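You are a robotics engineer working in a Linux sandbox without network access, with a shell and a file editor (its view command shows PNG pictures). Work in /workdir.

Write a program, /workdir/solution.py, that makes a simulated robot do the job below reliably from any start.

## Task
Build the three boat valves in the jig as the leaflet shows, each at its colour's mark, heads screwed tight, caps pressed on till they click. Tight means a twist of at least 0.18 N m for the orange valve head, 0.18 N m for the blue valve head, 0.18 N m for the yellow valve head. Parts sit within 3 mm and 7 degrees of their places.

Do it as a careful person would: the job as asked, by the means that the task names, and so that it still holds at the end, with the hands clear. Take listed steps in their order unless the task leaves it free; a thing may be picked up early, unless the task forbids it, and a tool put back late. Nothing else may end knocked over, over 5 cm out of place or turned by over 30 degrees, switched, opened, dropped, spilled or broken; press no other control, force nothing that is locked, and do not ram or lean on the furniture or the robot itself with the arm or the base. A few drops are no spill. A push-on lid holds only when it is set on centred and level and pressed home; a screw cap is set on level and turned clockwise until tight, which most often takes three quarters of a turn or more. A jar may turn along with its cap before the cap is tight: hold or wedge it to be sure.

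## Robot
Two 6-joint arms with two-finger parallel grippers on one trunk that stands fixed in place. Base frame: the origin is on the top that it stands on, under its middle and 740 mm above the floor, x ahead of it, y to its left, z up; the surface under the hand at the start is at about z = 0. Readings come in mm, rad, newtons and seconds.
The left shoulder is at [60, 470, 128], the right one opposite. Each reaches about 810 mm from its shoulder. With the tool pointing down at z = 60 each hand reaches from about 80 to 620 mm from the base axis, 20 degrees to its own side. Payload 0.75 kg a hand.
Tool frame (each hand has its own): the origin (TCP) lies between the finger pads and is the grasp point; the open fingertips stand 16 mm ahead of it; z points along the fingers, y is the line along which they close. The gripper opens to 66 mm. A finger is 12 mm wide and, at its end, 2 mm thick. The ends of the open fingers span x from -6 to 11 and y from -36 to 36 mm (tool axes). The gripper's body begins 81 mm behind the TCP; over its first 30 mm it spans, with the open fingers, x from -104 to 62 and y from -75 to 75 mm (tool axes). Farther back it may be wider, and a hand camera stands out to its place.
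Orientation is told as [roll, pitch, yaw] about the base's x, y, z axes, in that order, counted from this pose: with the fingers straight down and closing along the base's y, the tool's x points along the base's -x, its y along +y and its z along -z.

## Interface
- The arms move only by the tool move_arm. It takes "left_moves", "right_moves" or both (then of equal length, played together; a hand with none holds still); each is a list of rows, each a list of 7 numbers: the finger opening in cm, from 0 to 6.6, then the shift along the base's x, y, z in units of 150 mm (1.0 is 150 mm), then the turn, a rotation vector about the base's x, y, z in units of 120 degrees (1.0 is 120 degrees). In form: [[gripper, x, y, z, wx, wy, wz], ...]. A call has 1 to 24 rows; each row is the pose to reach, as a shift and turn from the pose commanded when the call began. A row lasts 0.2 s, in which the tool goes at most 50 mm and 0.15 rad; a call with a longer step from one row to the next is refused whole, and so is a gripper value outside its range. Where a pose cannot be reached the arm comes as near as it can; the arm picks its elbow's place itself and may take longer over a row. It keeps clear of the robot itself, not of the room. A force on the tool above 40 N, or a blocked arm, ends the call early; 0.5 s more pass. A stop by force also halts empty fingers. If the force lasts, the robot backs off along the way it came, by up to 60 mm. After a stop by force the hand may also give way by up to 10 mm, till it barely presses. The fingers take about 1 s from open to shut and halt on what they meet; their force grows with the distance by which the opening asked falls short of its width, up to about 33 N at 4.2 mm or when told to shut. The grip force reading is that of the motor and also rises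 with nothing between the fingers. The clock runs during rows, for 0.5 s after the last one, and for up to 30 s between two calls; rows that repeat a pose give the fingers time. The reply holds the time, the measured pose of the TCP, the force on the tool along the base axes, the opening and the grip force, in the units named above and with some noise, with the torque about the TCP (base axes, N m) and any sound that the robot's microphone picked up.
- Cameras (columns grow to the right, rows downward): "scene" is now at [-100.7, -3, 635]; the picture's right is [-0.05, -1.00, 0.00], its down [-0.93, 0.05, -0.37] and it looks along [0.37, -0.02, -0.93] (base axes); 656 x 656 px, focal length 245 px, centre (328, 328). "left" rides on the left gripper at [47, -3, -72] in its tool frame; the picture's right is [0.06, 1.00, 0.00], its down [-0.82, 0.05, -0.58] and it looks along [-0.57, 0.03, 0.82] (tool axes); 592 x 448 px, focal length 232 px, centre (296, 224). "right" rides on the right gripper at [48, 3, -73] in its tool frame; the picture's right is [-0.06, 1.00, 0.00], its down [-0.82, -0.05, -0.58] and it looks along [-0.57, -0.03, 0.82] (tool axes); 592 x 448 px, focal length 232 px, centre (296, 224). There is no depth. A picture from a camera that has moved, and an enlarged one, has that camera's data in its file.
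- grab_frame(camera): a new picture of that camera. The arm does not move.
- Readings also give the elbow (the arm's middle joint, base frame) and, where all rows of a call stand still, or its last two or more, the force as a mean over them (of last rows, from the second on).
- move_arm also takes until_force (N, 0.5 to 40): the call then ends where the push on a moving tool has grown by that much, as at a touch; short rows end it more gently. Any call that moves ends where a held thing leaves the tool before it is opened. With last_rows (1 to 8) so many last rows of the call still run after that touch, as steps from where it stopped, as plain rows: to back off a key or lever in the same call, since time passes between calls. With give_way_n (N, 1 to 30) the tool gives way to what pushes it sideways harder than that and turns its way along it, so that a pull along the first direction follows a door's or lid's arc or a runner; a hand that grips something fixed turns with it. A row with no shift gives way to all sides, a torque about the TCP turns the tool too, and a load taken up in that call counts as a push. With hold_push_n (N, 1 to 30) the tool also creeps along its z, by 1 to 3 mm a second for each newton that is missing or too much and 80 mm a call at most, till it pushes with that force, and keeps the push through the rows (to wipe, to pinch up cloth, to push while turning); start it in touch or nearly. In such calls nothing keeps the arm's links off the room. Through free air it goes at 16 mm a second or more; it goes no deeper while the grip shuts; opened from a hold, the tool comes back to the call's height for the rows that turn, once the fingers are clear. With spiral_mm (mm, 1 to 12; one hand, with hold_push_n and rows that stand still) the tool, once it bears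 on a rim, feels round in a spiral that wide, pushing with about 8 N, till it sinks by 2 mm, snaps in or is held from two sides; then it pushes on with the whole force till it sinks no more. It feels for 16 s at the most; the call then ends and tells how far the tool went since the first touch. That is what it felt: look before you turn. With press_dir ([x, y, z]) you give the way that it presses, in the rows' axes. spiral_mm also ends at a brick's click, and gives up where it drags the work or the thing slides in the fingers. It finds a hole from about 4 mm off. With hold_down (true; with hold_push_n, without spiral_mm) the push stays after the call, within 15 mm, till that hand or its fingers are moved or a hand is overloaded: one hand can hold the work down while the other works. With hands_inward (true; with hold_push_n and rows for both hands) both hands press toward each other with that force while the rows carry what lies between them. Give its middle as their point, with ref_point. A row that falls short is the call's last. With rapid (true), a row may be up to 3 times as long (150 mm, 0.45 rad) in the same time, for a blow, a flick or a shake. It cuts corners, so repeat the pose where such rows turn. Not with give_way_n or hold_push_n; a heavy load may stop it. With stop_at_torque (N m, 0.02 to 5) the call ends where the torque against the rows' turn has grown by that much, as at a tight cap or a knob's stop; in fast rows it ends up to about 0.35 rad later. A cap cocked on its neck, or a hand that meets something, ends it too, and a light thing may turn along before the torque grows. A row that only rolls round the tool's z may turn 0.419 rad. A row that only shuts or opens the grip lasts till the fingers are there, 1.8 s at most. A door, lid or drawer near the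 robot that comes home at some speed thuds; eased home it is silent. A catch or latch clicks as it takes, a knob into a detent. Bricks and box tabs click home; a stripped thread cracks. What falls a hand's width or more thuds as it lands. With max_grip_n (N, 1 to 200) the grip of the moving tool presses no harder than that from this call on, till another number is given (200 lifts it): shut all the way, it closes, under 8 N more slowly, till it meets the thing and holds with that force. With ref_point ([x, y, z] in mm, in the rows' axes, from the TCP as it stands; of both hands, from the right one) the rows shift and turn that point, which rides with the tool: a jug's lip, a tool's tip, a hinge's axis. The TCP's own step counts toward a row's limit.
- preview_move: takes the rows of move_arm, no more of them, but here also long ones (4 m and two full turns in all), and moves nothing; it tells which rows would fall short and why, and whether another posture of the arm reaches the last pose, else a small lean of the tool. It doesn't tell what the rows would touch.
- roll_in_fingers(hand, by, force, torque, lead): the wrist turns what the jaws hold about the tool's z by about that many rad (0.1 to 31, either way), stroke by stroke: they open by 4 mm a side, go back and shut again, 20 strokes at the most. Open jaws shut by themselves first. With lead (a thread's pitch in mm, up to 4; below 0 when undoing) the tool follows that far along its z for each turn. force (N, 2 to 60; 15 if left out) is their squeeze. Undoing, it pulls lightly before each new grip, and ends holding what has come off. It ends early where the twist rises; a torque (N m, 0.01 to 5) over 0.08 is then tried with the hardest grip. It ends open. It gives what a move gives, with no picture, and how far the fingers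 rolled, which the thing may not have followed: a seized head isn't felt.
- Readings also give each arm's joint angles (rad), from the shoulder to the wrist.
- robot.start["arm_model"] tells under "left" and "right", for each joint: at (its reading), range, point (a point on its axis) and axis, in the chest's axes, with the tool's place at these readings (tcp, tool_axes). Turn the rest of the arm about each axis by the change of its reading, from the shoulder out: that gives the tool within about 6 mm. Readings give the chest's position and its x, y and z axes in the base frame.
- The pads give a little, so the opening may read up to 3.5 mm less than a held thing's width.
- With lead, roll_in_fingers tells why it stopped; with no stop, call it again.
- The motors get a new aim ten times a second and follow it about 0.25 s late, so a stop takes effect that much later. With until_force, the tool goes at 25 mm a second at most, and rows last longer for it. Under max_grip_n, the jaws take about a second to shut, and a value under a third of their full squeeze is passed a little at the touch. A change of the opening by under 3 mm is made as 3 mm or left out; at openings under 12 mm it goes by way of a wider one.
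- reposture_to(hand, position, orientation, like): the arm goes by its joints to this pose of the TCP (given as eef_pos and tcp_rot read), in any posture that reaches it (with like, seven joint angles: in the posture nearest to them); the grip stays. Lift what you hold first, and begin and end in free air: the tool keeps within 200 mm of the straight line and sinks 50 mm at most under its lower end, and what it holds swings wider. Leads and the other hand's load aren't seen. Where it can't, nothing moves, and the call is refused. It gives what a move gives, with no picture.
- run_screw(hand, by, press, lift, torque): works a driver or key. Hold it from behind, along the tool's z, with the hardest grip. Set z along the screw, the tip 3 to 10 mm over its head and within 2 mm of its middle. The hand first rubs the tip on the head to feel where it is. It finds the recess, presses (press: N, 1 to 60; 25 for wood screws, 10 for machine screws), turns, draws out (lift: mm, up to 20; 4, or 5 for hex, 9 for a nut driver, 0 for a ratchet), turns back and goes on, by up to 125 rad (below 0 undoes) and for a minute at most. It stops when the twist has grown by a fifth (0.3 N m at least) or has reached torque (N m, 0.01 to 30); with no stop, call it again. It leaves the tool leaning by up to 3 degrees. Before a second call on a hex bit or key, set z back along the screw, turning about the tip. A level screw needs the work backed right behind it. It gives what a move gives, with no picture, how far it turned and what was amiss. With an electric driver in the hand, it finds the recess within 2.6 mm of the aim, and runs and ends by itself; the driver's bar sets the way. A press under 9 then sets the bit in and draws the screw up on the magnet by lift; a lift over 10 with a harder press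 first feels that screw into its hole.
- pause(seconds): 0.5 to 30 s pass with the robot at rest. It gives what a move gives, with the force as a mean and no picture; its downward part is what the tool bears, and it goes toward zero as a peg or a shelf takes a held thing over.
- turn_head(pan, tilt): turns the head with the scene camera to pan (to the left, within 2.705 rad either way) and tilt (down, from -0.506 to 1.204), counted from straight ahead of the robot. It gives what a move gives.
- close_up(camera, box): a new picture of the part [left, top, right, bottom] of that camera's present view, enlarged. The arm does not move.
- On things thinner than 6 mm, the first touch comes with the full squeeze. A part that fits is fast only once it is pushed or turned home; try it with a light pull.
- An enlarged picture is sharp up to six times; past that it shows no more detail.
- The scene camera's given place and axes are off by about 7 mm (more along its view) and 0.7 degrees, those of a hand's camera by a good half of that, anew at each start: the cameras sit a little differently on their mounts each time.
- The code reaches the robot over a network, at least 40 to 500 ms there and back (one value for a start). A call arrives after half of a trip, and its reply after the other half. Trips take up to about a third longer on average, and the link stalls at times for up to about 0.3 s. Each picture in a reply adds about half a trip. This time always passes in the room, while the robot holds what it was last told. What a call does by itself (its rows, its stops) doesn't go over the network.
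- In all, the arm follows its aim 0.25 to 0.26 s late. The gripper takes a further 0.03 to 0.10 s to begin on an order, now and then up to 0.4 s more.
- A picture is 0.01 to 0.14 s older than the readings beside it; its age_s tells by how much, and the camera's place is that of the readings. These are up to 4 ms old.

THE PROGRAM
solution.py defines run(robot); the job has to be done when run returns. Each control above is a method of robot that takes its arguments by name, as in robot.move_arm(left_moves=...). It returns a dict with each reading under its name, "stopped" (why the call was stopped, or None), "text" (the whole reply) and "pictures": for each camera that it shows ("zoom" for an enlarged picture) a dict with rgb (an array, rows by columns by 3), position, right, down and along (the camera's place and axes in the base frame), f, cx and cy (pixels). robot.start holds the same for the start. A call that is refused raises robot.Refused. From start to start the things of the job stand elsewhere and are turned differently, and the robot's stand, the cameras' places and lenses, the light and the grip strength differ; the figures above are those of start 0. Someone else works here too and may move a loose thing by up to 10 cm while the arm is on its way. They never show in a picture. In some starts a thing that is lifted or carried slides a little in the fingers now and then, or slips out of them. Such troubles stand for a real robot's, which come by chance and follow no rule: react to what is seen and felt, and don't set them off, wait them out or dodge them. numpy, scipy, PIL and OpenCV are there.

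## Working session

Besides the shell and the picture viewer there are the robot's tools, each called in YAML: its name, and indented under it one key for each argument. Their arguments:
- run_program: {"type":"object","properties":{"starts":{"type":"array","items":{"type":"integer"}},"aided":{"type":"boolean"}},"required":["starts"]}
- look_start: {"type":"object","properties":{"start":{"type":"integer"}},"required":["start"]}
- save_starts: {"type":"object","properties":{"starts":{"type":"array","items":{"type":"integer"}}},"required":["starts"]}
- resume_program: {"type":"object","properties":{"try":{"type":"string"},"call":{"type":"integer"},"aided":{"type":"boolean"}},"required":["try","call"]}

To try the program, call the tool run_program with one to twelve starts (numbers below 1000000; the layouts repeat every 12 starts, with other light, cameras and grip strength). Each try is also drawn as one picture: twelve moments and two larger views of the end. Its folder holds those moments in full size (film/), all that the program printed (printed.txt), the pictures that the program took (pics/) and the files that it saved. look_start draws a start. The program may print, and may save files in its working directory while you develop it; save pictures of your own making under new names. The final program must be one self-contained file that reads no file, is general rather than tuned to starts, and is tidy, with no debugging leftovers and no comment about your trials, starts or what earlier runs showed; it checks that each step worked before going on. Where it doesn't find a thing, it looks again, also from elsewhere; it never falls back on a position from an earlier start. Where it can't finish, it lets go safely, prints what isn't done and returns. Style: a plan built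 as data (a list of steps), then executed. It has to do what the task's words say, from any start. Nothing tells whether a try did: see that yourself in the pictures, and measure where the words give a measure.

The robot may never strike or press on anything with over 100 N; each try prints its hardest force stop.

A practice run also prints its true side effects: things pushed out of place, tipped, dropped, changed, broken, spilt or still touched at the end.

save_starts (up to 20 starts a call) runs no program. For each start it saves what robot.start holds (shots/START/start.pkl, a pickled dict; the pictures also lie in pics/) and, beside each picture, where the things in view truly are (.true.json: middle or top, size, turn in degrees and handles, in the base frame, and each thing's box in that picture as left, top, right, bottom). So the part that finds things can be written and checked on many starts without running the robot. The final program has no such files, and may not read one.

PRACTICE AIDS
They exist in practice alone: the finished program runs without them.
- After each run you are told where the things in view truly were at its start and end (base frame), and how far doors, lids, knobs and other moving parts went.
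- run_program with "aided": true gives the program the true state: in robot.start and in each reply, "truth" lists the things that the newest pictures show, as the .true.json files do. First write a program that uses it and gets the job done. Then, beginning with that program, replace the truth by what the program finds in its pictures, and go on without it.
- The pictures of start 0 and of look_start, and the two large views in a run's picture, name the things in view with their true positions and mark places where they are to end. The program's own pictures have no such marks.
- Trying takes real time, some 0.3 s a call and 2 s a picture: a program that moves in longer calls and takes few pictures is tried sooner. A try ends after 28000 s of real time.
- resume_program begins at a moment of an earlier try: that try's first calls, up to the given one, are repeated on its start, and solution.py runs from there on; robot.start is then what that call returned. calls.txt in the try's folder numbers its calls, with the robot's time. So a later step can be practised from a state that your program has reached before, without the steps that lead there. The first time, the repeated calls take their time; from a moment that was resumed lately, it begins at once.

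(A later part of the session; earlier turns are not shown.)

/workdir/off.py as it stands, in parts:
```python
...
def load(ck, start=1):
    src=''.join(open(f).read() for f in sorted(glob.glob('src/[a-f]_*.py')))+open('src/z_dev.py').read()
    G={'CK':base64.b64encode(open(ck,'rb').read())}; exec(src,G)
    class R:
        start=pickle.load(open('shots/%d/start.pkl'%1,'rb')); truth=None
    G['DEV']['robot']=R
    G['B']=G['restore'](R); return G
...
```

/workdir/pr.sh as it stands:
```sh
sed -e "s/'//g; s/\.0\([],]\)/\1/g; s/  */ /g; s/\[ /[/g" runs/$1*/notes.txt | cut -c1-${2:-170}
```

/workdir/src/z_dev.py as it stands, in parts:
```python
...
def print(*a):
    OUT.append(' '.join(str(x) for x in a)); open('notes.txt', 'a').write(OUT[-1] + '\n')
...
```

run_program:
  starts: [3]
  aided: true

```text
start 3: the program ran to its end; ended at 2175 s after 1629 calls; force stops 0; side effects: none; picture: runs/024_start3/film.png
truly, at the start (base frame, mm): orange valve base middle [135.0, -49.0, 17.0], turned -92.0 degrees; white poppet middle [420.0, 127.0, 13.0], turned 115.0 degrees; black seal middle [405.0, 200.0, 4.0], turned 0.0 degrees; blue valve base middle [229.0, 358.0, 17.0], turned 135.0 degrees; white poppet middle [333.0, 109.0, 13.0], turned 58.0 degrees; black seal middle [236.0, 209.0, 4.0], turned -28.0 degrees; yellow valve base middle [437.0, -1.0, 17.0], turned 25.0 degrees; white poppet middle [452.0, 341.0, 13.0], turned 42.0 degrees; black seal middle [386.0, 313.0, 4.0], turned -152.0 degrees; orange valve head middle [426.0, -218.0, 14.0], turned 78.0 degrees; orange dust cap middle [441.0, -449.0, 8.0], turned 41.0 degrees; blue valve head middle [194.0, -294.0, 14.0], turned -176.0 degrees; blue dust cap middle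 [287.0, -297.0, 8.0], turned -94.0 degrees; yellow valve head middle [165.0, -199.0, 14.0], turned 71.0 degrees; yellow dust cap middle [227.0, -412.0, 8.0], turned 29.0 degrees; leaflet middle [619.0, -101.0, 133.0], turned -89.0 degrees
truly, at the end (base frame, mm): orange valve base middle [270.0, 45.0, 30.0], turned -90.0 degrees; black seal middle [269.0, -51.0, 35.0], turned 0.0 degrees; blue valve base middle [269.0, -51.0, 30.0], turned 90.0 degrees; white poppet middle [268.0, -51.0, 46.0], turned 62.0 degrees; black seal middle [270.0, 45.0, 35.0], turned -44.0 degrees; yellow valve base middle [272.0, -126.0, 35.0], turned -163.0 degrees; black seal middle [271.0, -127.0, 40.0], turned 110.0 degrees; orange valve head middle [270.0, 45.0, 53.0], turned 98.0 degrees; orange dust cap middle [270.0, 45.0, 63.0], turned 128.0 degrees; blue valve head middle [269.0, -51.0, 53.0], turned -167.0 degrees; blue dust cap middle [269.0, -51.0, 63.0], turned -64.0 degrees; yellow valve head middle [272.0, -130.0, 58.0], turned -5.0 degrees; yellow dust cap middle [227.0, -412.0, 8.0], turned 29.0 degrees
blue base: the blue base is not where it was
yellow base: the fingers do not get round the yellow base
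yellow head: the yellow head is not where it was set
yellow head: no head for the yellow valve is to be seen
yellow head: no head for the yellow valve is to be seen
yellow head: no head for the yellow valve is to be seen
yellow head: no head for the yellow valve is to be seen
yellow head: no head for the yellow valve is to be seen
FAILED head yellow calls 1629 real 1987
```

```bash
cd /workdir && sh pr.sh 024_start3 200 | grep -n "=====\|FAILED\|: \|STOPPED" | cut -c1-200 | head -70
```

```text
39:[43] ===== base orange
61:[88] ===== base blue
76:blue base: the blue base is not where it was
99:[157] ===== base yellow
119:yellow base: the fingers do not get round the yellow base
142:[255] ===== poppet orange
168:[284] ===== poppet blue
204:[344] ===== poppet yellow
242:[414] ===== seal orange
278:[476] ===== seal blue
325:[581] ===== seal yellow
380:[682] ===== head orange
437:[808] STOPPED stopped in row 13 (left hand): the torque grew by the amount asked; the commanded pose is now the measured one
438:[808] TEXT [stopped in row 13 (left hand): the torque grew by the amount asked; the commanded pose is now the measured one]
457:[824] ===== head blue
505:[928] STOPPED stopped in row 14 (right hand): the torque grew by the amount asked; the commanded pose is now the measured one
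506:[928] TEXT [stopped in row 14 (right hand): the torque grew by the amount asked; the commanded pose is now the measured one]
535:[972] STOPPED stopped in row 3 (right hand): the torque grew by the amount asked; the commanded pose is now the measured one
536:[972] TEXT [stopped in row 3 (right hand): the torque grew by the amount asked; the commanded pose is now the measured one]
551:[984] ===== head yellow
598:[1086] STOPPED stopped in row 14 (right hand): the torque grew by the amount asked; the commanded pose is now the measured one
599:[1086] TEXT [stopped in row 14 (right hand): the torque grew by the amount asked; the commanded pose is now the measured one]
634:[1127] STOPPED stopped in row 3 (right hand): the held thing left the tool; the commanded pose is now the measured one
635:[1127] TEXT [stopped in row 3 (right hand): the held thing left the tool; the commanded pose is now the measured one]
651:yellow head: the yellow head is not where it was set
683:yellow head: no head for the yellow valve is to be seen
715:yellow head: no head for the yellow valve is to be seen
747:yellow head: no head for the yellow valve is to be seen
779:yellow head: no head for the yellow valve is to be seen
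811:yellow head: no head for the yellow valve is to be seen
812:FAILED head yellow
814:[1458] ===== cap orange
853:[1562] TEXT [heard: snap]
856:[1564] ===== cap blue
884:[1624] TEXT [heard: snap]
```

View /workdir/runs/024_start3/film.png

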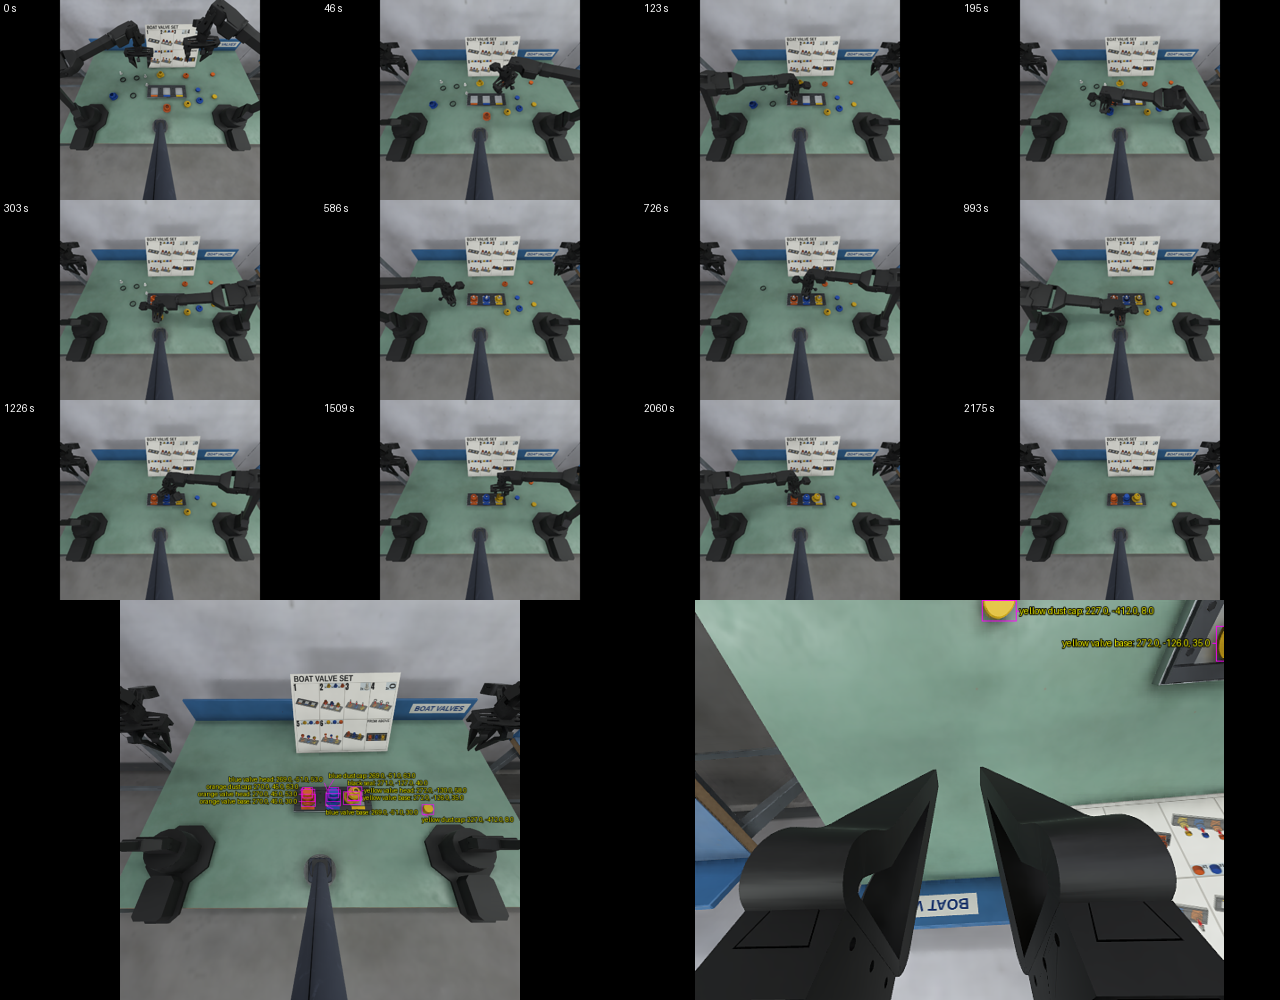

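```bash
cd /workdir && sh pr.sh 024_start3 230 | sed -n 551,652p
```

```text
[984] ===== head yellow
[984] travel right 21 3
[987] #167 0.91 yellow head sup 0.89 n 112 [168.26 -201.02 0.42] yaw -0.0 tilt 0.1 TRUE [165, -199, 14] yaw 71.0 tilt 0 err [3.28 -2.02 0.42]
[989] #168 0.93 yellow head sup 0.89 n 136 [168.33 -200.99 0.81] yaw -0.0 tilt 0.2 TRUE [165, -199, 14] yaw 71.0 tilt 0 err [3.3 -1.96 0.81]
[995] press 5.0/0/0.4 3.2/0/0.8 1.8/0/0.9 0.7/2/0.1 -1.6/0/0.9 [0.4 -0.2 2.3]
[1000] press 3.4/0/1.3 0.5/0/1.4 -0.5/0/0.9 [1.1 1. 1.6]
[1001] gripped 47.7 23.2
[1002] #169 held yellow head sup 0.84 n 139 [168.96 -201.26 -0.1 ] yaw -0.1 tilt 0.1 TRUE [166, -200, 14] yaw 71.0 tilt 0 err [2.98 -1.25 -0.1 ]
[1002] held change [-0.56 -0.12 0.04 0.03 0.01 -0. ] 47.7
[1002] tips [-0.79 -0.85 2.83]
[1003] travel right 18 3
[1006] #170 held yellow head sup 0.77 n 140 [273.75 -146.63 63.31] yaw 0.5 tilt 0.3 TRUE [271, -146, 77] yaw 71.0 tilt 0 err [2.74 -0.57 0.31]
[1006] held change [0.31 0.03 -0.32 0.06 0.07 -0. ] 47.7
[1006] #171 jig sup 0.89 n 197 [272.77 -51.37 0.08] yaw 0.4 tilt 0.2 
[1006] jig off [-0.02 -0.21 -0.1 -0.05 0.23 0.01]
[1006] #172 yellow base sup 0.78 n 82 [273.74 -145.97 13.14] yaw 90.0 tilt 0.2 TRUE [270, -145, 30] yaw -90.0 tilt 0 err [3.81 -0.96 0.14]
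[1006] base off [0.27 0.39 -0.01 0.03 -0.01 -0.41]
[1010] press 3.9/0/0.7 1.7/0/1.0 -0.5/0/1.6 [-1.4 -2.6 0.2]
[1018] press 4.7/0/0.7 3.7/1/1.0 3.7/3/1.4 2.2/3/0.3 2.1/6/0.4 0.2/5/1.3 [1.3 0.7 0. ]
[1028] press 6.6/0/0.4 6.2/2/0.4 6.2/4/0.3 4.4/4/0.9 4.2/6/1.0 2.3/5/1.8 -0.5/3/0.8 [-0.2 0.3 0.9]
[1036] press 4.5/2/0.4 4.1/3/0.7 3.4/3/0.6 1.9/2/0.2 1.5/3/0.2 1.3/4/0.2 1.3/6/0.2 [-1.3 -1. 4.9]
[1037] set yellow head 1.2706181624988915
[1043] #173 jig sup 0.95 n 153 [273.35 -51.16 0.59] yaw 0.3 tilt 0.1 
[1043] jig off [0.41 0.01 0.48 -0.08 0.08 -0.06]
[1043] #174 yellow base sup 1.00 n 37 [274.1 -146.37 13.73] yaw 90.7 tilt 0.1 TRUE [271, -146, 30] yaw -90.0 tilt 0 err [3.12 -0.34 0.73]
[1043] base off [0.2 -0.23 0. 0. 0. 0.41]
[1043] #175 top yellow head sup 0.85 n 148 [274.74 -146.56 45.03] yaw 90.7 tilt 0.7 TRUE [271, -146, 59] yaw 70.0 tilt 0 err [3.81 -0.39 0.03]
[1043] top [-0.24 -0.59 31.3 ] [(poppet, [270, -147, 46], 67, 0), (base, [271, -146, 30], -90, 0), (seal, [271, -146, 35], -178, 0), (head, [271, -146, 59], 70, 0)]
[1051] press 11.4/0/2.5 8.3/0/0.6 6.8/0/2.0 4.5/0/0.5 2.8/0/0.6 1.2/0/0.6 0.3/0/0.9 [0.6 0.6 1.6]
[1053] stroke 4.779000090963959 [-0.46 1.82 49.22] [0.15 -0.14 0.07] [-0.5 -0.5 0.9]
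[1057] #176 jig sup 0.96 n 175 [272.99 -51.16 0.44] yaw 0.4 tilt 0.0 
[1057] jig off [0.11 -0.01 0.23 -0.03 0.04 -0.01]
[1057] #177 yellow base sup 0.92 n 36 [273.72 -145.96 13.48] yaw 90.7 tilt 0.0 TRUE [271, -145, 30] yaw -92.0 tilt 0 err [2.73 -0.95 0.48]
[1057] base off [0.12 0.2 0. -0. -0. 0.35]
[1057] #178 top yellow head sup 0.80 n 137 [274.38 -146.07 42.36] yaw 90.7 tilt 1.0 TRUE [271, -145, 56] yaw 156.0 tilt 0 err [3.46 -0.83 0.36]
[1057] top [-0.13 -0.63 28.88] [(poppet, [270, -146, 46], 66, 0), (base, [271, -145, 30], -92, 0), (seal, [271, -146, 35], -180, 0), (head, [271, -145, 56], 156, 0)]
[1059] press -0.6/0/3.4 [-2. -2.3 0.8]
[1067] press 4.3/1/1.6 3.3/2/1.4 3.3/4/1.4 0.6/2/1.5 0.6/5/1.3 0.4/7/0.1 [0.8 1.7 1.6]
[1070] stroke 4.763999847012645 [-0.21 1.28 46.05] [-0.15 0.08 0.11] [0.6 0.5 8.6]
[1074] #179 jig sup 0.97 n 180 [273.31 -51.08 0.48] yaw 0.4 tilt 0.0 
[1074] jig off [0.41 0.08 0.27 -0.03 0.03 -0.02]
[1074] #180 yellow base sup 0.89 n 38 [273.97 -145.88 13.52] yaw 90.6 tilt 0.0 TRUE [271, -145, 30] yaw -91.0 tilt 0 err [2.98 -0.87 0.52]
[1074] base off [0.07 0.19 0. -0. -0. 0.29]
[1074] #181 top yellow head sup 0.82 n 141 [274.63 -145.91 40.15] yaw 90.6 tilt 1.0 TRUE [271, -145, 54] yaw -119.0 tilt 0 err [3.71 -0.68 0.15]
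[1074] top [-0.05 -0.64 26.63] [(poppet, [270, -146, 46], 66, 0), (base, [271, -145, 30], -91, 0), (seal, [271, -146, 35], -180, 0), (head, [271, -145, 54], -119, 0)]
[1076] press 0.1/0/2.8 [-2.1 -1.7 1.7]
[1083] press 5.2/2/3.6 3.3/1/1.1 2.1/2/0.3 2.0/4/0.4 -0.4/3/1.0 [-1.3 -1.3 1. ]
[1086] STOPPED stopped in row 14 (right hand): the torque grew by the amount asked; the commanded pose is now the measured one
[1086] TEXT [stopped in row 14 (right hand): the torque grew by the amount asked; the commanded pose is now the measured one]
[1088] tighten 0.005 0.05 0.09 47.4
[1089] tighten 0.011 0.03 0.09 47.4
[1090] tighten 0.006 0.03 0.09 47.4
[1091] tighten 0.010 0.02 0.09 47.4
[1092] tighten 0.004 0.06 0.09 47.4
[1093] tighten 0.009 0.01 0.09 47.4
[1094] tighten 0.006 0.01 0.09 47.4
[1095] tighten 0.012 0.05 0.09 47.4
[1096] tighten 0.009 0.01 0.09 47.4
[1097] tighten 0.014 0.02 0.09 47.4
[1098] tighten 0.011 0.02 0.09 47.4
[1099] tighten 0.008 0.03 0.09 47.4
[1100] tighten 0.011 0.05 0.09 47.4
[1101] tighten 0.003 -0.04 0.09 47.4
[1102] tighten 0.009 0.05 0.09 47.4
[1103] tighten 0.006 0.00 0.09 47.4
[1104] tighten 0.014 0.03 0.09 47.4
[1105] tighten 0.004 -0.05 0.09 47.4
[1106] stroke 3.893999937219329 [2.18 -0.88 54.57] [0.16 -0.04 -0.02] [-0.8 -1. -1.8]
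[1110] #182 jig sup 0.96 n 185 [273.24 -51.13 0.52] yaw 0.4 tilt 0.1 
[1110] jig off [0.43 0.03 0.37 -0.06 -0. 0.04]
[1110] #183 yellow base sup 0.43 n 35 [274.7 -148.14 13.62] yaw 90.5 tilt 0.1 TRUE [272, -146, 37] yaw -139.0 tilt 0 err [2.7 -2.12 -6.38]
[1110] base off [0.78 -2.02 0.01 0. -0. 0.09]
[1115] #184 jig sup 0.97 n 156 [272.95 -51.01 -0.05] yaw 0.4 tilt 0.1 
[1115] jig off [0.17 0.16 -0.09 -0.13 0.07 0.04]
[1115] #185 yellow base sup 0.26 n 39 [275.47 -147.28 13.16] yaw 90.2 tilt 0.1 TRUE [272, -146, 37] yaw -139.0 tilt 0 err [3.5 -1.24 -6.84]
[1115] base off [1.82 -1.3 0. -0. -0. -0.26]
[1119] #186 jig sup 0.99 n 287 [272.6 -51.2 0.38] yaw 0.4 tilt 0.2 
[1119] jig off [-0.17 -0.05 0.14 -0.01 0.22 0.03]
[1119] #187 yellow base sup 0.52 n 31 [276.16 -145.68 13.38] yaw 90.0 tilt 0.2 TRUE [272, -146, 37] yaw -139.0 tilt 0 err [4.23 0.32 -6.62]
[1119] base off [2.85 0.52 -0.01 -0. 0. -0.44]
[1119] #188 top yellow head sup 0.82 n 123 [275.38 -146.49 45.97] yaw 90.0 tilt 1.0 TRUE [272, -146, 60] yaw 18.0 tilt 0 err [3.23 -0.68 -0.03]
[1119] top [-0.82 0.91 32.59] [(poppet, [271, -146, 53], 18, 0), (base, [272, -146, 37], -139, 0), (seal, [271, -147, 42], 133, 0), (head, [272, -146, 60], 18, 0)]
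[1124] press 12.9/2/2.0 12.9/4/1.8 12.7/6/1.4 12.6/9/1.2 [2.1 3.5 16. ]
[1127] STOPPED stopped in row 3 (right hand): the held thing left the tool; the commanded pose is now the measured one
[1127] TEXT [stopped in row 3 (right hand): the held thing left the tool; the commanded pose is now the measured one]
[1127] stroke 0.6390001346317351 [-3.37 2.09 64.39] [-0.06 -0.04 0.03] [0.5 -0.5 1.8]
[1131] #189 jig sup 0.88 n 213 [273.14 -51.25 0.62] yaw 0.4 tilt 0.1 
[1131] jig off [0.27 -0.1 0.38 -0.01 -0.08 0.01]
[1131] #190 yellow base sup 0.00 n 32 [275.09 -146.16 13.63] yaw 90.1 tilt 0.1 TRUE [272, -126, 35] yaw -163.0 tilt 10 err [3.07 -20.16 -4.37]
[1131] base off [1.34 0.08 0. 0. 0. -0.31]
[1136] #191 jig sup 0.94 n 137 [272.96 -50.91 0.08] yaw 0.4 tilt 0.1 
[1136] jig off [0.11 0.26 -0.01 -0.09 0.02 0.01]
[1136] #192 yellow base sup 0.46 n 39 [274.07 -145.32 13.24] yaw 89.4 tilt 0.1 TRUE [272, -126, 35] yaw -163.0 tilt 10 err [2.07 -19.3 -4.76]
[1136] base off [0.47 0.56 -0. -0. -0. -0.94]
[1136] #193 top yellow head sup 0.20 n 124 [274.03 -145.28 41.2 ] yaw 89.4 tilt 1.3 TRUE [272, -130, 58] yaw -5.0 tilt 10 err [1.87 -15.56 -2.8 ]
[1136] top [0. 0.05 27.97] [(poppet, [271, -130, 51], -5, 10), (base, [272, -126, 35], -163, 10), (seal, [271, -127, 40], 110, 10), (head, [272, -130, 58], -5, 10)]
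[1140] #194 jig sup 0.98 n 287 [272.72 -50.91 0.35] yaw 0.4 tilt 0.2 
[1140] jig off [-0.01 0.23 0.03 0.04 0.23 0.05]
[1140] #195 yellow base sup 0.00 n 32 [273.47 -145.92 13.28] yaw 90.4 tilt 0.2 TRUE [272, -126, 35] yaw -163.0 tilt 10 err [1.54 -19.93 -4.72]
[1140] base off [0. 0. 0. 0. 0. 0.]
yellow head: the yellow head is not where it was set
[1142] travel right 74 1
```

```bash
cd /workdir && sh pr.sh 024_start3 260 | sed -n '1,141p' | cut -c1-260 | grep -v "travel\|#.* jig"
```

```text
[8] survey [(blue base, [230, 361], 0.96), (blue head, [196, -290], 0.95), (orange base, [136, -47], 0.94), (yellow base, [438, 3], 0.94), (yellow head, [166, -196], 0.93), (orange head, [427, -214], 0.93), (blue cap, [289, -293], 0.92), (white poppet, [421, 1
[9] #2 fingers sup 1.00 n 64 [323.44 467.86 239.64] yaw 0.0 tilt 179.6 
[25] #9 fingers sup 1.00 n 64 [335.63 -470.74 227.2 ] yaw -0.3 tilt 179.8 
[43] survey [(blue head, [199, -294], 0.95), (blue base, [229, 356], 0.95), (yellow head, [169, -200], 0.94), (yellow base, [439, -0], 0.94), (orange base, [138, -50], 0.94), (orange head, [430, -218], 0.93), (white poppet, [422, 127], 0.92), (blue cap, [292, 
left offsets [-0.98 -0.34 0.3 2.2 -0.43 -1.61] mount [1.31 -0.7 8.1 -0.33 0.12 -0.21] play [3. 11. 6. 2.2 1.5 1.5]
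right offsets [1.3 -0.04 0.19 -2.37 -1.95 -3.03] mount [1.06 -4.33 -7.84 -0.36 -0.25 -0.19] play [3. 11. 6. 2.2 1.5 1.5]
scene [3.53 -0.3 3.78 -0.26 -0.14 -0.2 ] jig [272.65 -50.8 -0. 0.39]
leaflet (array([524.89, -100. ]), np.float64(1.3)) rail 740.0
loose [(blue head, [199, -294]), (blue base, [229, 356]), (yellow head, [169, -200]), (yellow base, [439, -0]), (orange base, [138, -50]), (orange head, [430, -218]), (white poppet, [422, 127]), (blue cap, [292, -297]), (yellow cap, [233, -412]), (orange cap, 
[43] ===== base orange
[46] #16 0.96 orange base sup 0.78 n 195 [137.27 -50.99 -0.65] yaw 89.0 tilt 0.2 TRUE [135, -49, 17] yaw -92.0 tilt 0 err [2.26 -1.92 -0.65]
[48] #17 0.97 orange base sup 0.78 n 240 [137.19 -50.97 -0.05] yaw 88.4 tilt 0.3 TRUE [135, -49, 17] yaw -92.0 tilt 0 err [2.14 -1.91 -0.05]
[52] press 5.1/0/0.7 2.5/0/1.0 -2.1/0/1.0 [0. -2.2 0.6]
[65] press 8.6/2/1.9 8.8/3/1.3 8.6/4/1.1 8.4/6/1.2 8.0/7/1.5 6.3/7/0.3 5.5/7/0.6 2.8/6/0.8 2.5/7/0.7 0.8/7/0.8 0.1/8/0.9 [-0.2 -0.8 1.2]
[67] gripped 33.7 22.9
[68] #18 held orange base sup 0.63 n 236 [135.14 -51.69 -0.33] yaw 88.5 tilt 0.2 TRUE [133, -49, 17] yaw -92.0 tilt 0 err [2.12 -2.63 -0.33]
[68] held change [0.08 0.12 0.22 0.01 -0.13 -0.14] 33.7
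[68] tips [-1.31 -0.11 21.79]
[72] #19 held orange base sup 0.72 n 236 [266.99 43.8 35.81] yaw 89.6 tilt 0.3 TRUE [265, 45, 53] yaw -91.0 tilt 0 err [1.95 -1.27 -0.19]
[72] held change [0.1 0.07 -0.19 -0.22 0.21 0.53] 33.7
[72] jig off [0.04 0.23 0.03 -0. 0.08 -0.02]
[77] press 5.4/0/0.5 2.3/0/1.0 0.9/0/0.8 -0.7/0/0.5 [2.6 -4.6 0.1]
[84] press 5.9/0/0.6 5.6/2/0.4 3.5/2/0.3 2.1/3/0.2 0.8/3/0.0 0.8/6/0.0 0.8/8/0.1 [-0.3 -1.3 10.9]
[85] set orange base 0.7500658056197338
[88] jig off [0.04 0.1 0.23 0.03 0.05 -0.01]
[88] #22 orange base sup 0.74 n 221 [271.7 43.79 13.24] yaw 90.2 tilt 0.0 TRUE [270, 45, 30] yaw -90.0 tilt 0 err [1.69 -1.21 0.24]
[88] base off [-0.32 -0.57 -0.05 -0.04 -0.05 -0.19]
[88] ===== base blue
[90] #23 0.96 blue base sup 0.77 n 182 [229.54 357.29 -1.19] yaw 135.2 tilt 0.7 TRUE [229, 358, 17] yaw 135.0 tilt 0 err [0.42 -0.88 -1.2 ]
[92] #24 0.97 blue base sup 0.75 n 243 [229.91 356.98 -0.96] yaw 135.3 tilt 0.6 TRUE [229, 358, 17] yaw 135.0 tilt 0 err [0.77 -1.12 -0.96]
[97] press 5.4/0/0.5 4.2/1/0.2 1.8/0/0.5 0.1/0/0.8 [0.5 -0.5 2. ]
[98] gripped 33.7 23.0
[99] #25 held blue base sup 0.76 n 230 [230.22 357.41 -0.73] yaw 135.3 tilt 0.3 TRUE [229, 359, 17] yaw 135.0 tilt 0 err [1.17 -1.68 -0.73]
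[99] held change [-0.04 0.26 0.77 -0.29 -0. 0.23] 33.7
[99] tips [0.03 0.15 22.33]
[110] press 12.5/0/0.6 8.8/0/1.8 4.9/0/0.3 3.9/1/0.5 3.8/3/1.3 3.8/6/1.2 [0.3 -1.5 11.6]
[118] #26 0.97 blue base sup 0.82 n 172 [134.74 4.53 -0.21] yaw 89.9 tilt 0.5 TRUE [133, 6, 17] yaw 89.0 tilt 0 err [1.66 -1.59 -0.21]
[120] #27 0.00 blue base sup 0.00 n 186 [120.09 14.43 -0. ] yaw 90.0 tilt 0.0 TRUE [173, 74, 17] yaw 82.0 tilt 0 err [-52.91 -59.57 -0. ]
blue base: the blue base is not where it was
[127] survey [(blue head, [199, -295], 0.95), (yellow head, [169, -200], 0.94), (yellow base, [440, -1], 0.94), (orange head, [430, -218], 0.93), (blue base, [175, 73], 0.93), (blue cap, [292, -297], 0.92), (white poppet, [422, 127], 0.92), (yellow cap, [233, 
[130] #28 0.93 blue base sup 0.84 n 172 [174.69 73.09 -0. ] yaw 82.7 tilt 0.4 TRUE [173, 74, 17] yaw 82.0 tilt 0 err [1.6 -1.02 -0. ]
[132] #29 0.98 blue base sup 0.82 n 214 [174.73 73.07 0.2 ] yaw 82.7 tilt 0.4 TRUE [173, 74, 17] yaw 82.0 tilt 0 err [1.67 -1.04 0.2 ]
[135] press 1.7/0/1.4 0.3/0/0.9 [0.8 1.9 0.3]
[136] gripped 34.0 23.0
[137] #30 held blue base sup 0.80 n 194 [174.92 73.95 2.48] yaw 83.1 tilt 0.1 TRUE [174, 75, 20] yaw 82.0 tilt 0 err [0.88 -1.04 -0.52]
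[137] held change [-1.95 -0.29 -2.68 0.12 -0.12 -0.4 ] 34.0
[137] tips [-1.45 0.37 21.9 ]
[141] #31 held blue base sup 0.74 n 193 [272.63 -52.78 36.28] yaw 89.7 tilt 0.1 TRUE [270, -52, 54] yaw 90.0 tilt 0 err [2.63 -0.8 -0.72]
[141] held change [0.07 -0.03 -0.32 -0.12 -0.22 0.86] 34.0
[141] jig off [-0.57 0.54 -0.28 0.17 -0.05 0.11]
[145] press 2.0/0/1.0 0.4/0/0.8 -0.9/0/0.7 [0. 0.5 0.4]
[153] press 6.1/0/0.6 5.6/2/1.0 3.3/1/1.1 1.3/1/1.0 0.6/2/0.7 0.6/5/0.7 0.5/7/0.7 0.5/9/0.7 [0.9 4.3 4.8]
[154] set blue base 0.5492309526324703
[157] jig off [-0.62 0.58 -0.01 0.16 0.04 0.04]
[157] #34 blue base sup 0.80 n 200 [271.9 -51.13 13.12] yaw 89.4 tilt 0.2 TRUE [270, -51, 30] yaw 90.0 tilt 0 err [1.91 -0.18 0.12]
[157] base off [-0.24 -0.77 -0.02 0.03 -0. -1.05]
[157] ===== base yellow
[160] #35 0.95 yellow base sup 0.77 n 212 [439.7 -2.23 -0.06] yaw 25.7 tilt 0.3 TRUE [437, -1, 17] yaw 25.0 tilt 0 err [2.6 -1.22 -0.06]
[162] #36 0.98 yellow base sup 0.73 n 248 [439.78 -1.94 0.33] yaw 25.9 tilt 0.2 TRUE [437, -1, 17] yaw 25.0 tilt 0 err [2.71 -0.91 0.33]
[172] press 4.2/1/1.4 1.7/0/1.5 2.3/2/0.7 2.5/3/0.9 3.6/5/1.2 3.6/6/1.1 3.2/7/1.1 2.3/7/0.4 -1.2/6/0.8 [2.6 -2.8 2.5]
[180] press 5.2/1/0.4 5.2/2/0.5 3.0/1/1.7 1.3/1/1.1 -1.8/0/0.4 [5.4 -7.3 -0.4]
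[184] press 2.1/1/0.4 -0.3/1/1.8 [0.9 -1.5 -2.2]
[185] gripped 33.7 23.1
[186] #37 held yellow base sup 0.71 n 229 [439.08 -2.64 0.13] yaw 25.9 tilt 0.2 TRUE [436, -2, 17] yaw 25.0 tilt 0 err [3.03 -0.68 0.13]
[186] held change [0.25 0.15 -0.16 -0.23 0.08 -0.06] 33.7
[186] tips [-0.52 1.95 22.43]
[197] press 9.1/0/1.3 5.8/0/1.1 3.8/0/1.1 3.7/2/0.7 4.1/5/0.5 4.0/7/0.3 [-1. 5.7 9.1]
[205] #38 0.97 yellow base sup 0.86 n 173 [134.4 5.74 0.04] yaw 0.1 tilt 0.7 TRUE [133, 7, 17] yaw 0.0 tilt 0 err [1.28 -1.44 0.04]
[207] #39 0.98 yellow base sup 0.82 n 211 [134.41 5.84 0.02] yaw 0.2 tilt 1.0 TRUE [133, 7, 17] yaw 0.0 tilt 0 err [1.46 -1.47 0.01]
[209] press 0.2/0/1.9 [0.6 5.6 -0.4]
[219] press 5.8/0/1.2 6.0/2/0.7 6.1/4/0.2 6.2/6/0.6 5.3/6/1.6 3.5/6/1.6 3.3/7/0.3 3.2/9/0.6 [-0.7 -0.1 0.8]
yellow base: the fingers do not get round the yellow base
[227] survey [(blue head, [199, -295], 0.95), (yellow head, [169, -200], 0.94), (yellow base, [136, 5], 0.73), (orange head, [430, -218], 0.93), (blue cap, [292, -297], 0.92), (white poppet, [422, 127], 0.92), (yellow cap, [233, -412], 0.91), (white poppet, [4
[230] #40 0.97 yellow base sup 0.89 n 173 [134.63 5.87 -0.07] yaw -0.0 tilt 0.4 TRUE [133, 7, 17] yaw 0.0 tilt 0 err [1.54 -1.22 -0.07]
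[232] #41 0.97 yellow base sup 0.80 n 212 [134.34 5.83 0.11] yaw -0.1 tilt 0.4 TRUE [133, 7, 17] yaw 0.0 tilt 0 err [1.33 -1.3 0.11]
[236] press 5.1/0/0.7 2.7/0/0.8 -0.6/0/1.4 [-0.3 -5.5 -0.4]
[237] gripped 33.7 23.0
[238] #42 held yellow base sup 0.81 n 192 [134.06 6.24 -0.09] yaw -0.5 tilt 0.3 TRUE [132, 7, 17] yaw 0.0 tilt 0 err [2.05 -0.84 -0.09]
[238] held change [-1.22 -0.28 -0.02 0.1 -0.27 0.33] 33.7
[238] tips [-0.54 -1.91 21.04]
[243] #43 held yellow base sup 0.83 n 191 [272.94 -145.59 35.8 ] yaw -89.6 tilt 0.2 TRUE [269, -145, 53] yaw -89.0 tilt 0 err [3.93 -0.52 -0.2 ]
[243] held change [0.21 -0.01 -0.18 -0.02 -0.04 -0.01] 33.7
[243] jig off [-0. 0.6 0.18 -0.21 0.13 -0. ]
[248] press 4.7/0/0.5 2.6/0/0.9 1.8/1/1.3 -0.9/0/0.9 [0.2 -0.1 0.7]
[252] press 6.7/0/0.9 4.0/0/0.5 2.7/1/0.1 0.3/0/0.8 [-1.5 -0.3 0.1]
[252] set yellow base 0.2922359601528868
[255] jig off [-0.19 0.71 0.01 -0.09 0.24 0.02]
[255] #46 yellow base sup 0.84 n 195 [272.7 -145.32 13.12] yaw 91.0 tilt 0.2 TRUE [270, -145, 30] yaw -89.0 tilt 0 err [2.76 -0.3 0.12]
[255] base off [-0.46 -0.07 -0.01 0.02 -0.04 0.58]
```

```bash
cd /workdir && cat > hist.py <<'EOF'
import pickle, sys, numpy as np
run, a, b, side = sys.argv[1], int(sys.argv[2]), int(sys.argv[3]), sys.argv[4]
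near = np.array([float(sys.argv[5]), float(sys.argv[6])])
L = pickle.load(open('runs/%s/log.pkl' % run, 'rb'))
for e in L:
    r = e['reply']
    if a <= e['n'] <= b and side + '_eef_pos' in r:
        rows = e['args'].get(side + '_moves')
        last = np.round(np.array(rows[-1]) * [10, 150, 150, 150, 120, 120, 120], 1).tolist() if rows else ''
        T = r.get('truth') or []
        print(e['n'], '%.1f' % r['time'], len(rows or []), last, '|', r[side + '_eef_pos'], r[side + '_grip_width'], r[side + '_contact_force'], r[side + '_torque'][2], 'j6 %.3f' % r[side + '_joint angles'][6], r.get('heard') or '',
              [(t['name'].split()[-1][0], t['centre'], int(t['yaw']), t['tilt']) for t in T if np.hypot(*(np.array(t['centre'][:2]) - near)) < 35 and t['name'].split()[-1] in sys.argv[7:]])
EOF
python3 hist.py 024_start3 1050 1108 right 271 -146 base head | sed -e "s/'//g; s/\.0\([],]\)/\1/g; s/, /,/g"
```

```text
1050 1445.8 3 [66,-0.2,-0.1,-1.8,-0.1,-0,0] | [271.5,-150.9,66.8] 65.9 [0.3,0.9,1.3] 0.03 j6 -2.590  [(b,[271,-146,30],-90,0),(h,[271,-146,59],70,0)]
1051 1447.1 3 [66,0.5,-0.4,-1.2,0.1,0.2,-0.3] | [271.2,-150.8,65.9] 65.9 [0.6,0.6,1.6] 0.03 j6 -2.590  [(b,[271,-146,30],-90,0),(h,[271,-146,59],70,0)]
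1052 1448.3 3 [0,0.6,1.5,6,0.6,-0.5,0.2] | [271.2,-150.8,65.8] 48.5 [0.7,1.8,-0.6] 0.0 j6 -2.590  [(b,[271,-146,30],-90,0),(h,[271,-146,59],70,0)]
1053 1453.4 18 [0,0.1,-0.1,-4,3.9,0.7,84.9] | [271.3,-149.4,63.8] 48.5 [-0.5,-0.5,0.9] 0.07 j6 2.189  [(b,[270,-145,30],-92,1),(h,[271,-145,57],155,1)]
1054 1455.0 3 [66,0,0,0,0,0,0] | [271.6,-149.7,63.7] 65.9 [0.6,2.3,0.7] 0.02 j6 2.189  [(b,[271,-145,30],-92,0),(h,[271,-145,56],156,0)]
1055 1456.5 4 [66,0.6,1.3,30.9,0.7,-0.4,0.2] | [270.6,-150.5,86.3] 65.9 [0.2,0.2,-3.6] 0.0 j6 2.196  [(b,[271,-145,30],-92,0),(h,[271,-145,56],156,0)]
1056 1459.7 13 [66,-0.1,0,0,-3.3,0.3,-85.1] | [272.3,-148.4,90.3] 65.9 [2,3.5,-0.1] -0.04 j6 -2.576  [(b,[271,-145,30],-92,0),(h,[271,-145,56],156,0)]
1058 1462.1 7 [66,-4,-4.9,-32.9,-1.2,1.3,-0.3] | [268.9,-153.1,66.8] 65.9 [0.5,-0.4,1.6] 0.02 j6 -2.594  [(b,[271,-145,30],-92,0),(h,[271,-145,56],156,0)]
1059 1463.3 3 [66,2.8,3.1,-0.9,-0.2,-0.7,-0.1] | [270.2,-154.1,62.4] 65.9 [-2,-2.3,0.8] -0.01 j6 -2.578  [(b,[271,-145,30],-92,0),(h,[271,-145,56],156,0)]
1060 1464.5 3 [66,0.4,0.8,20.6,1.2,-0.8,0.1] | [271.4,-152.7,73.4] 65.9 [-0.3,0.6,-2] -0.03 j6 -2.576  [(b,[271,-145,30],-92,0),(h,[271,-145,56],156,0)]
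1061 1465.8 3 [66,-1.8,0.3,-16.1,-1,1.1,0.3] | [270.7,-151.5,68.1] 65.9 [-1.3,-1.1,1.1] 0.0 j6 -2.580  [(b,[271,-145,30],-92,0),(h,[271,-145,56],156,0)]
1062 1467.2 3 [66,1.4,0.1,-1.5,0.4,-0.3,-0.1] | [272.2,-149.6,67.2] 65.9 [0.1,1.2,1.8] 0.0 j6 -2.581  [(b,[271,-145,30],-92,0),(h,[271,-145,56],156,0)]
1063 1468.4 3 [66,-0.1,-0.3,4.5,0.5,-0.4,-0] | [272,-149.7,66.2] 65.9 [2.2,2.1,0] 0.01 j6 -2.581  [(b,[271,-145,30],-92,0),(h,[271,-145,56],156,0)]
1064 1469.6 3 [66,-0.3,-0.7,-1.5,-0.1,0.1,-0] | [272,-149.7,66.2] 65.9 [1,1.5,0.5] 0.03 j6 -2.581  [(b,[271,-145,30],-92,0),(h,[271,-145,56],156,0)]
1065 1470.9 3 [66,-0.9,-1.6,-1.5,-0.4,0.3,0] | [270.5,-152.1,63.6] 65.9 [1.4,2.8,-0.7] 0.02 j6 -2.581  [(b,[271,-145,30],-92,0),(h,[271,-145,56],156,0)]
1066 1472.1 3 [66,1.1,1.5,-1.5,0.4,-0.3,-0] | [270.5,-151.9,63.6] 65.9 [-0.4,-0.1,0] 0.05 j6 -2.581  [(b,[271,-145,30],-92,0),(h,[271,-145,56],156,0)]
1067 1473.3 3 [66,-0.4,-0.9,-1.5,-0.4,0.2,0] | [271.4,-150.9,63.3] 65.9 [0.8,1.7,1.6] 0.03 j6 -2.581  [(b,[271,-145,30],-92,0),(h,[271,-145,56],156,0)]
1068 1474.4 2 [66,1.1,2,4.3,0.8,-0.5,-0.1] | [271.7,-150.4,63.2] 65.9 [1.7,2.6,-0.6] 0.0 j6 -2.583  [(b,[271,-145,30],-92,0),(h,[271,-145,56],156,0)]
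1069 1475.6 3 [0,-0.6,-0.3,-4.3,-0.7,0.4,0.1] | [271.4,-150.2,63.2] 48.1 [-1.3,-1.2,1.6] -0.01 j6 -2.581  [(b,[271,-145,30],-92,0),(h,[271,-145,56],156,0)]
1070 1480.7 18 [0,0.1,-0.1,-4,4.1,0.6,84.9] | [271.2,-149.5,60.4] 47.7 [0.6,0.5,8.6] 0.11 j6 2.183  [(b,[271,-145,30],-91,0),(h,[271,-145,54],-119,0)]
1071 1482.1 3 [66,0,0,0,0,0,0] | [271.2,-149.5,60] 65.9 [-0.6,-0.4,1.3] 0.01 j6 2.187  [(b,[271,-145,30],-91,0),(h,[271,-145,54],-119,0)]
1072 1483.5 4 [66,0.4,1.1,30.5,0.6,-0.3,0.2] | [270,-151.3,79.4] 65.9 [0,0,-3.2] -0.03 j6 2.197  [(b,[271,-145,30],-91,0),(h,[271,-145,54],-119,0)]
1073 1486.8 13 [66,-0.1,0,0,-3.5,0.3,-85.1] | [271.9,-147.9,84.3] 65.9 [2.2,4.2,-0.9] 0.01 j6 -2.581  [(b,[271,-145,30],-91,0),(h,[271,-145,54],-119,0)]
1075 1488.9 6 [66,-3,-4.8,-28.6,-1.2,1.2,-0.2] | [268.8,-151.5,64.6] 65.9 [-0.3,0.7,1.6] 0.03 j6 -2.585  [(b,[271,-145,30],-91,0),(h,[271,-145,54],-119,0)]
1076 1490.2 3 [66,3.8,1.1,-0.9,0,-0.4,0.1] | [270.6,-153.4,60.9] 65.9 [-2.1,-1.7,1.7] -0.01 j6 -2.590  [(b,[271,-145,30],-91,0),(h,[271,-145,54],-119,0)]
1077 1491.4 3 [66,0.4,0.7,20.1,1.1,-0.7,0.1] | [270.8,-153.8,70.5] 65.9 [1.1,0.9,-2.4] -0.06 j6 -2.590  [(b,[271,-145,30],-91,0),(h,[271,-145,54],-119,0)]
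1078 1492.6 3 [66,-0.4,3.5,-13.4,-0.9,0.4,0.2] | [271.8,-151.7,66.3] 65.9 [-1.8,-4,0.4] -0.01 j6 -2.588  [(b,[271,-145,30],-91,0),(h,[271,-145,54],-119,0)]
1079 1493.9 3 [66,-0.2,0.7,3.2,0.9,-0.8,0.1] | [273.9,-148.1,65.9] 65.9 [2.5,3.3,0.8] 0.01 j6 -2.581  [(b,[271,-145,30],-91,0),(h,[271,-145,54],-119,0)]
1080 1495.1 3 [66,-1.6,-2.2,-1.5,-0.5,0.4,0.1] | [272.5,-150.2,64] 65.9 [2.4,3.6,-1.3] 0.03 j6 -2.587  [(b,[271,-145,30],-91,0),(h,[271,-145,54],-119,0)]
1081 1496.4 3 [66,0.1,-0.7,-6.9,-0.4,0.5,-0.3] | [271.5,-150.7,62.8] 65.9 [-0.2,-1,0.3] 0.0 j6 -2.587  [(b,[271,-145,30],-91,0),(h,[271,-145,54],-119,0)]
1082 1497.6 3 [66,-0.1,-0.3,-1.5,-0.1,0.1,-0] | [271.4,-150.8,62.7] 65.9 [-0.5,-0.3,1.6] 0.01 j6 -2.587  [(b,[271,-145,30],-91,0),(h,[271,-145,54],-119,0)]
1083 1498.8 3 [66,-0.6,-1.1,-1.5,-0.4,0.3,-0] | [270.9,-151.5,60.4] 65.9 [-1.3,-1.3,1] -0.02 j6 -2.587  [(b,[271,-145,30],-91,0),(h,[271,-145,54],-119,0)]
1084 1499.9 2 [66,0.6,1.3,1.6,0.4,-0.3,0] | [270.9,-151.2,59.9] 65.9 [1.4,1.8,0.6] 0.05 j6 -2.587  [(b,[271,-145,30],-91,0),(h,[271,-145,54],-119,0)]
1085 1501.1 3 [0,0.2,1.1,5.2,0.5,-0.4,0.3] | [269,-150.7,59.8] 47.7 [1.2,3.3,-0.4] 0.01 j6 -2.583  [(b,[270,-145,30],-91,0),(h,[270,-145,54],-118,0)]
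1086 1505.0 18 [0,0.1,-0,-4,3.8,0.5,84.9] | [272.5,-153,64.9] 47.7 [-0.4,0.6,-1.2] -0.03 j6 0.955  [(b,[270,-149,37],-119,3),(h,[271,-148,59],39,3)]
1087 1506.3 3 [0,1.9,2.7,6.9,1,-0.7,-0] | [272.8,-152.6,65.2] 47.4 [1.9,1.3,-2.1] 0.0 j6 0.949  [(b,[270,-149,37],-118,3),(h,[271,-148,60],39,3)]
1088 1507.3 2 [0,0,-0,0,-0.1,-0,-1.1] | [273,-152.5,65.4] 47.4 [-0.3,-1.4,-2.9] 0.05 j6 0.970  [(b,[271,-149,37],-119,3),(h,[271,-148,60],38,3)]
1089 1508.3 2 [0,0,-0,0,-0.1,-0,-1.1] | [273,-152.4,65.5] 47.4 [-0.2,-1,-3.8] 0.03 j6 0.984  [(b,[271,-148,37],-120,3),(h,[271,-147,60],37,3)]
1090 1509.4 2 [0,0,-0,0,-0.1,-0,-1.1] | [273.1,-152.3,65.7] 47.4 [1.5,-0.1,-2.6] 0.03 j6 1.009  [(b,[271,-148,38],-122,3),(h,[271,-147,60],36,3)]
1091 1510.4 2 [0,0,-0,0,-0.1,-0,-1.1] | [273.2,-152.2,65.9] 47.4 [0.3,0,-3.1] 0.02 j6 1.025  [(b,[271,-148,38],-122,3),(h,[271,-147,61],35,3)]
1092 1511.4 2 [0,-0,-0,0,-0.1,-0,-1.1] | [273.2,-152,66.2] 47.4 [-0.8,0,-2.1] 0.06 j6 1.051  [(b,[271,-148,38],-124,3),(h,[271,-147,61],34,3)]
1093 1512.5 2 [0,-0,-0,0,-0.1,-0,-1.1] | [273.2,-151.8,66.4] 47.4 [0.8,0.2,-3.6] 0.01 j6 1.066  [(b,[271,-148,38],-125,3),(h,[271,-147,61],33,3)]
1094 1513.5 2 [0,-0,-0,0,-0.1,-0,-1.1] | [273.3,-151.8,66.6] 47.4 [1.4,2.2,-2] 0.01 j6 1.089  [(b,[271,-148,38],-126,2),(h,[271,-147,61],31,2)]
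1095 1514.5 2 [0,-0,-0,0,-0.1,-0,-1.1] | [273.3,-151.7,66.7] 47.4 [0.1,0.3,-2.1] 0.05 j6 1.103  [(b,[271,-147,39],-127,2),(h,[271,-147,61],30,2)]
1096 1515.6 2 [0,-0,-0,0,-0.1,-0,-1.1] | [273.5,-151.8,67] 47.4 [1.5,0.9,-1.3] 0.01 j6 1.126  [(b,[271,-147,39],-128,2),(h,[271,-147,62],29,2)]
1097 1516.6 2 [0,-0,-0,0,-0.1,-0,-1.1] | [273.5,-151.7,67.1] 47.4 [0.4,1,-0.9] 0.02 j6 1.141  [(b,[271,-147,39],-129,2),(h,[271,-146,62],28,2)]
1098 1517.7 2 [0,-0,-0,0,-0.1,-0,-1.1] | [273.6,-151.7,67.2] 47.4 [0.9,1.8,-1.6] 0.02 j6 1.164  [(b,[271,-147,39],-130,2),(h,[272,-146,62],27,2)]
1099 1518.7 2 [0,-0,-0,0,-0.1,-0,-1.1] | [273.6,-151.6,67.3] 47.4 [1,1.6,-1.7] 0.03 j6 1.187  [(b,[271,-147,39],-132,2),(h,[272,-146,62],26,2)]
1100 1519.7 2 [0,-0,-0,0,-0.1,-0,-1.1] | [273.6,-151.6,67.4] 47.4 [1,2.3,-1.4] 0.05 j6 1.204  [(b,[271,-147,39],-133,2),(h,[272,-146,62],25,2)]
1101 1520.8 2 [0,-0,-0,0,-0.1,-0,-1.1] | [273.5,-152.1,67.6] 47.4 [-0.2,-0.2,-2.9] -0.04 j6 1.232  [(b,[271,-147,39],-134,2),(h,[272,-146,62],23,2)]
1102 1521.8 2 [0,-0,-0,0,-0.1,-0,-1.1] | [273.5,-152,67.7] 47.4 [0.8,1.6,-1] 0.05 j6 1.246  [(b,[271,-147,40],-135,2),(h,[272,-146,62],22,2)]
1103 1523.0 2 [0,-0,-0,0,-0.1,-0,-1.1] | [273.4,-152.2,67.8] 47.4 [0.9,0,-1.1] 0.0 j6 1.269  [(b,[271,-147,40],-136,2),(h,[272,-146,62],21,2)]
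1104 1524.0 2 [0,-0,-0,0,-0.1,-0,-1.1] | [273.5,-152.2,67.9] 47.4 [-0.2,1.3,-2.1] 0.03 j6 1.281  [(b,[271,-147,40],-137,2),(h,[272,-146,62],20,2)]
1105 1525.0 2 [0,-0,-0,0,-0.1,-0,-1.1] | [273.7,-151.7,68.6] 47.4 [-1.7,-2,-2.1] -0.05 j6 1.311  [(b,[271,-147,41],-139,2),(h,[272,-146,63],19,2)]
1106 1526.1 2 [0,0,0,-0,0,0,0.2] | [273.7,-151.8,68.8] 47.4 [-0.8,-1,-1.8] -0.02 j6 1.311  [(b,[271,-147,41],-139,2),(h,[272,-146,63],19,2)]
1107 1527.5 3 [66,0,0,0,0,0,0] | [274,-151.3,68.9] 65.9 [2.1,1.9,0.3] -0.01 j6 1.311  [(b,[272,-146,37],-139,0),(h,[272,-146,60],18,0)]
1108 1528.9 4 [66,-0,0.3,30.3,0.6,-0.3,0.2] | [273.2,-151.5,94] 65.9 [-0.1,0.1,-2.9] -0.03 j6 1.307  [(b,[272,-146,37],-139,0),(h,[272,-146,60],18,0)]
```

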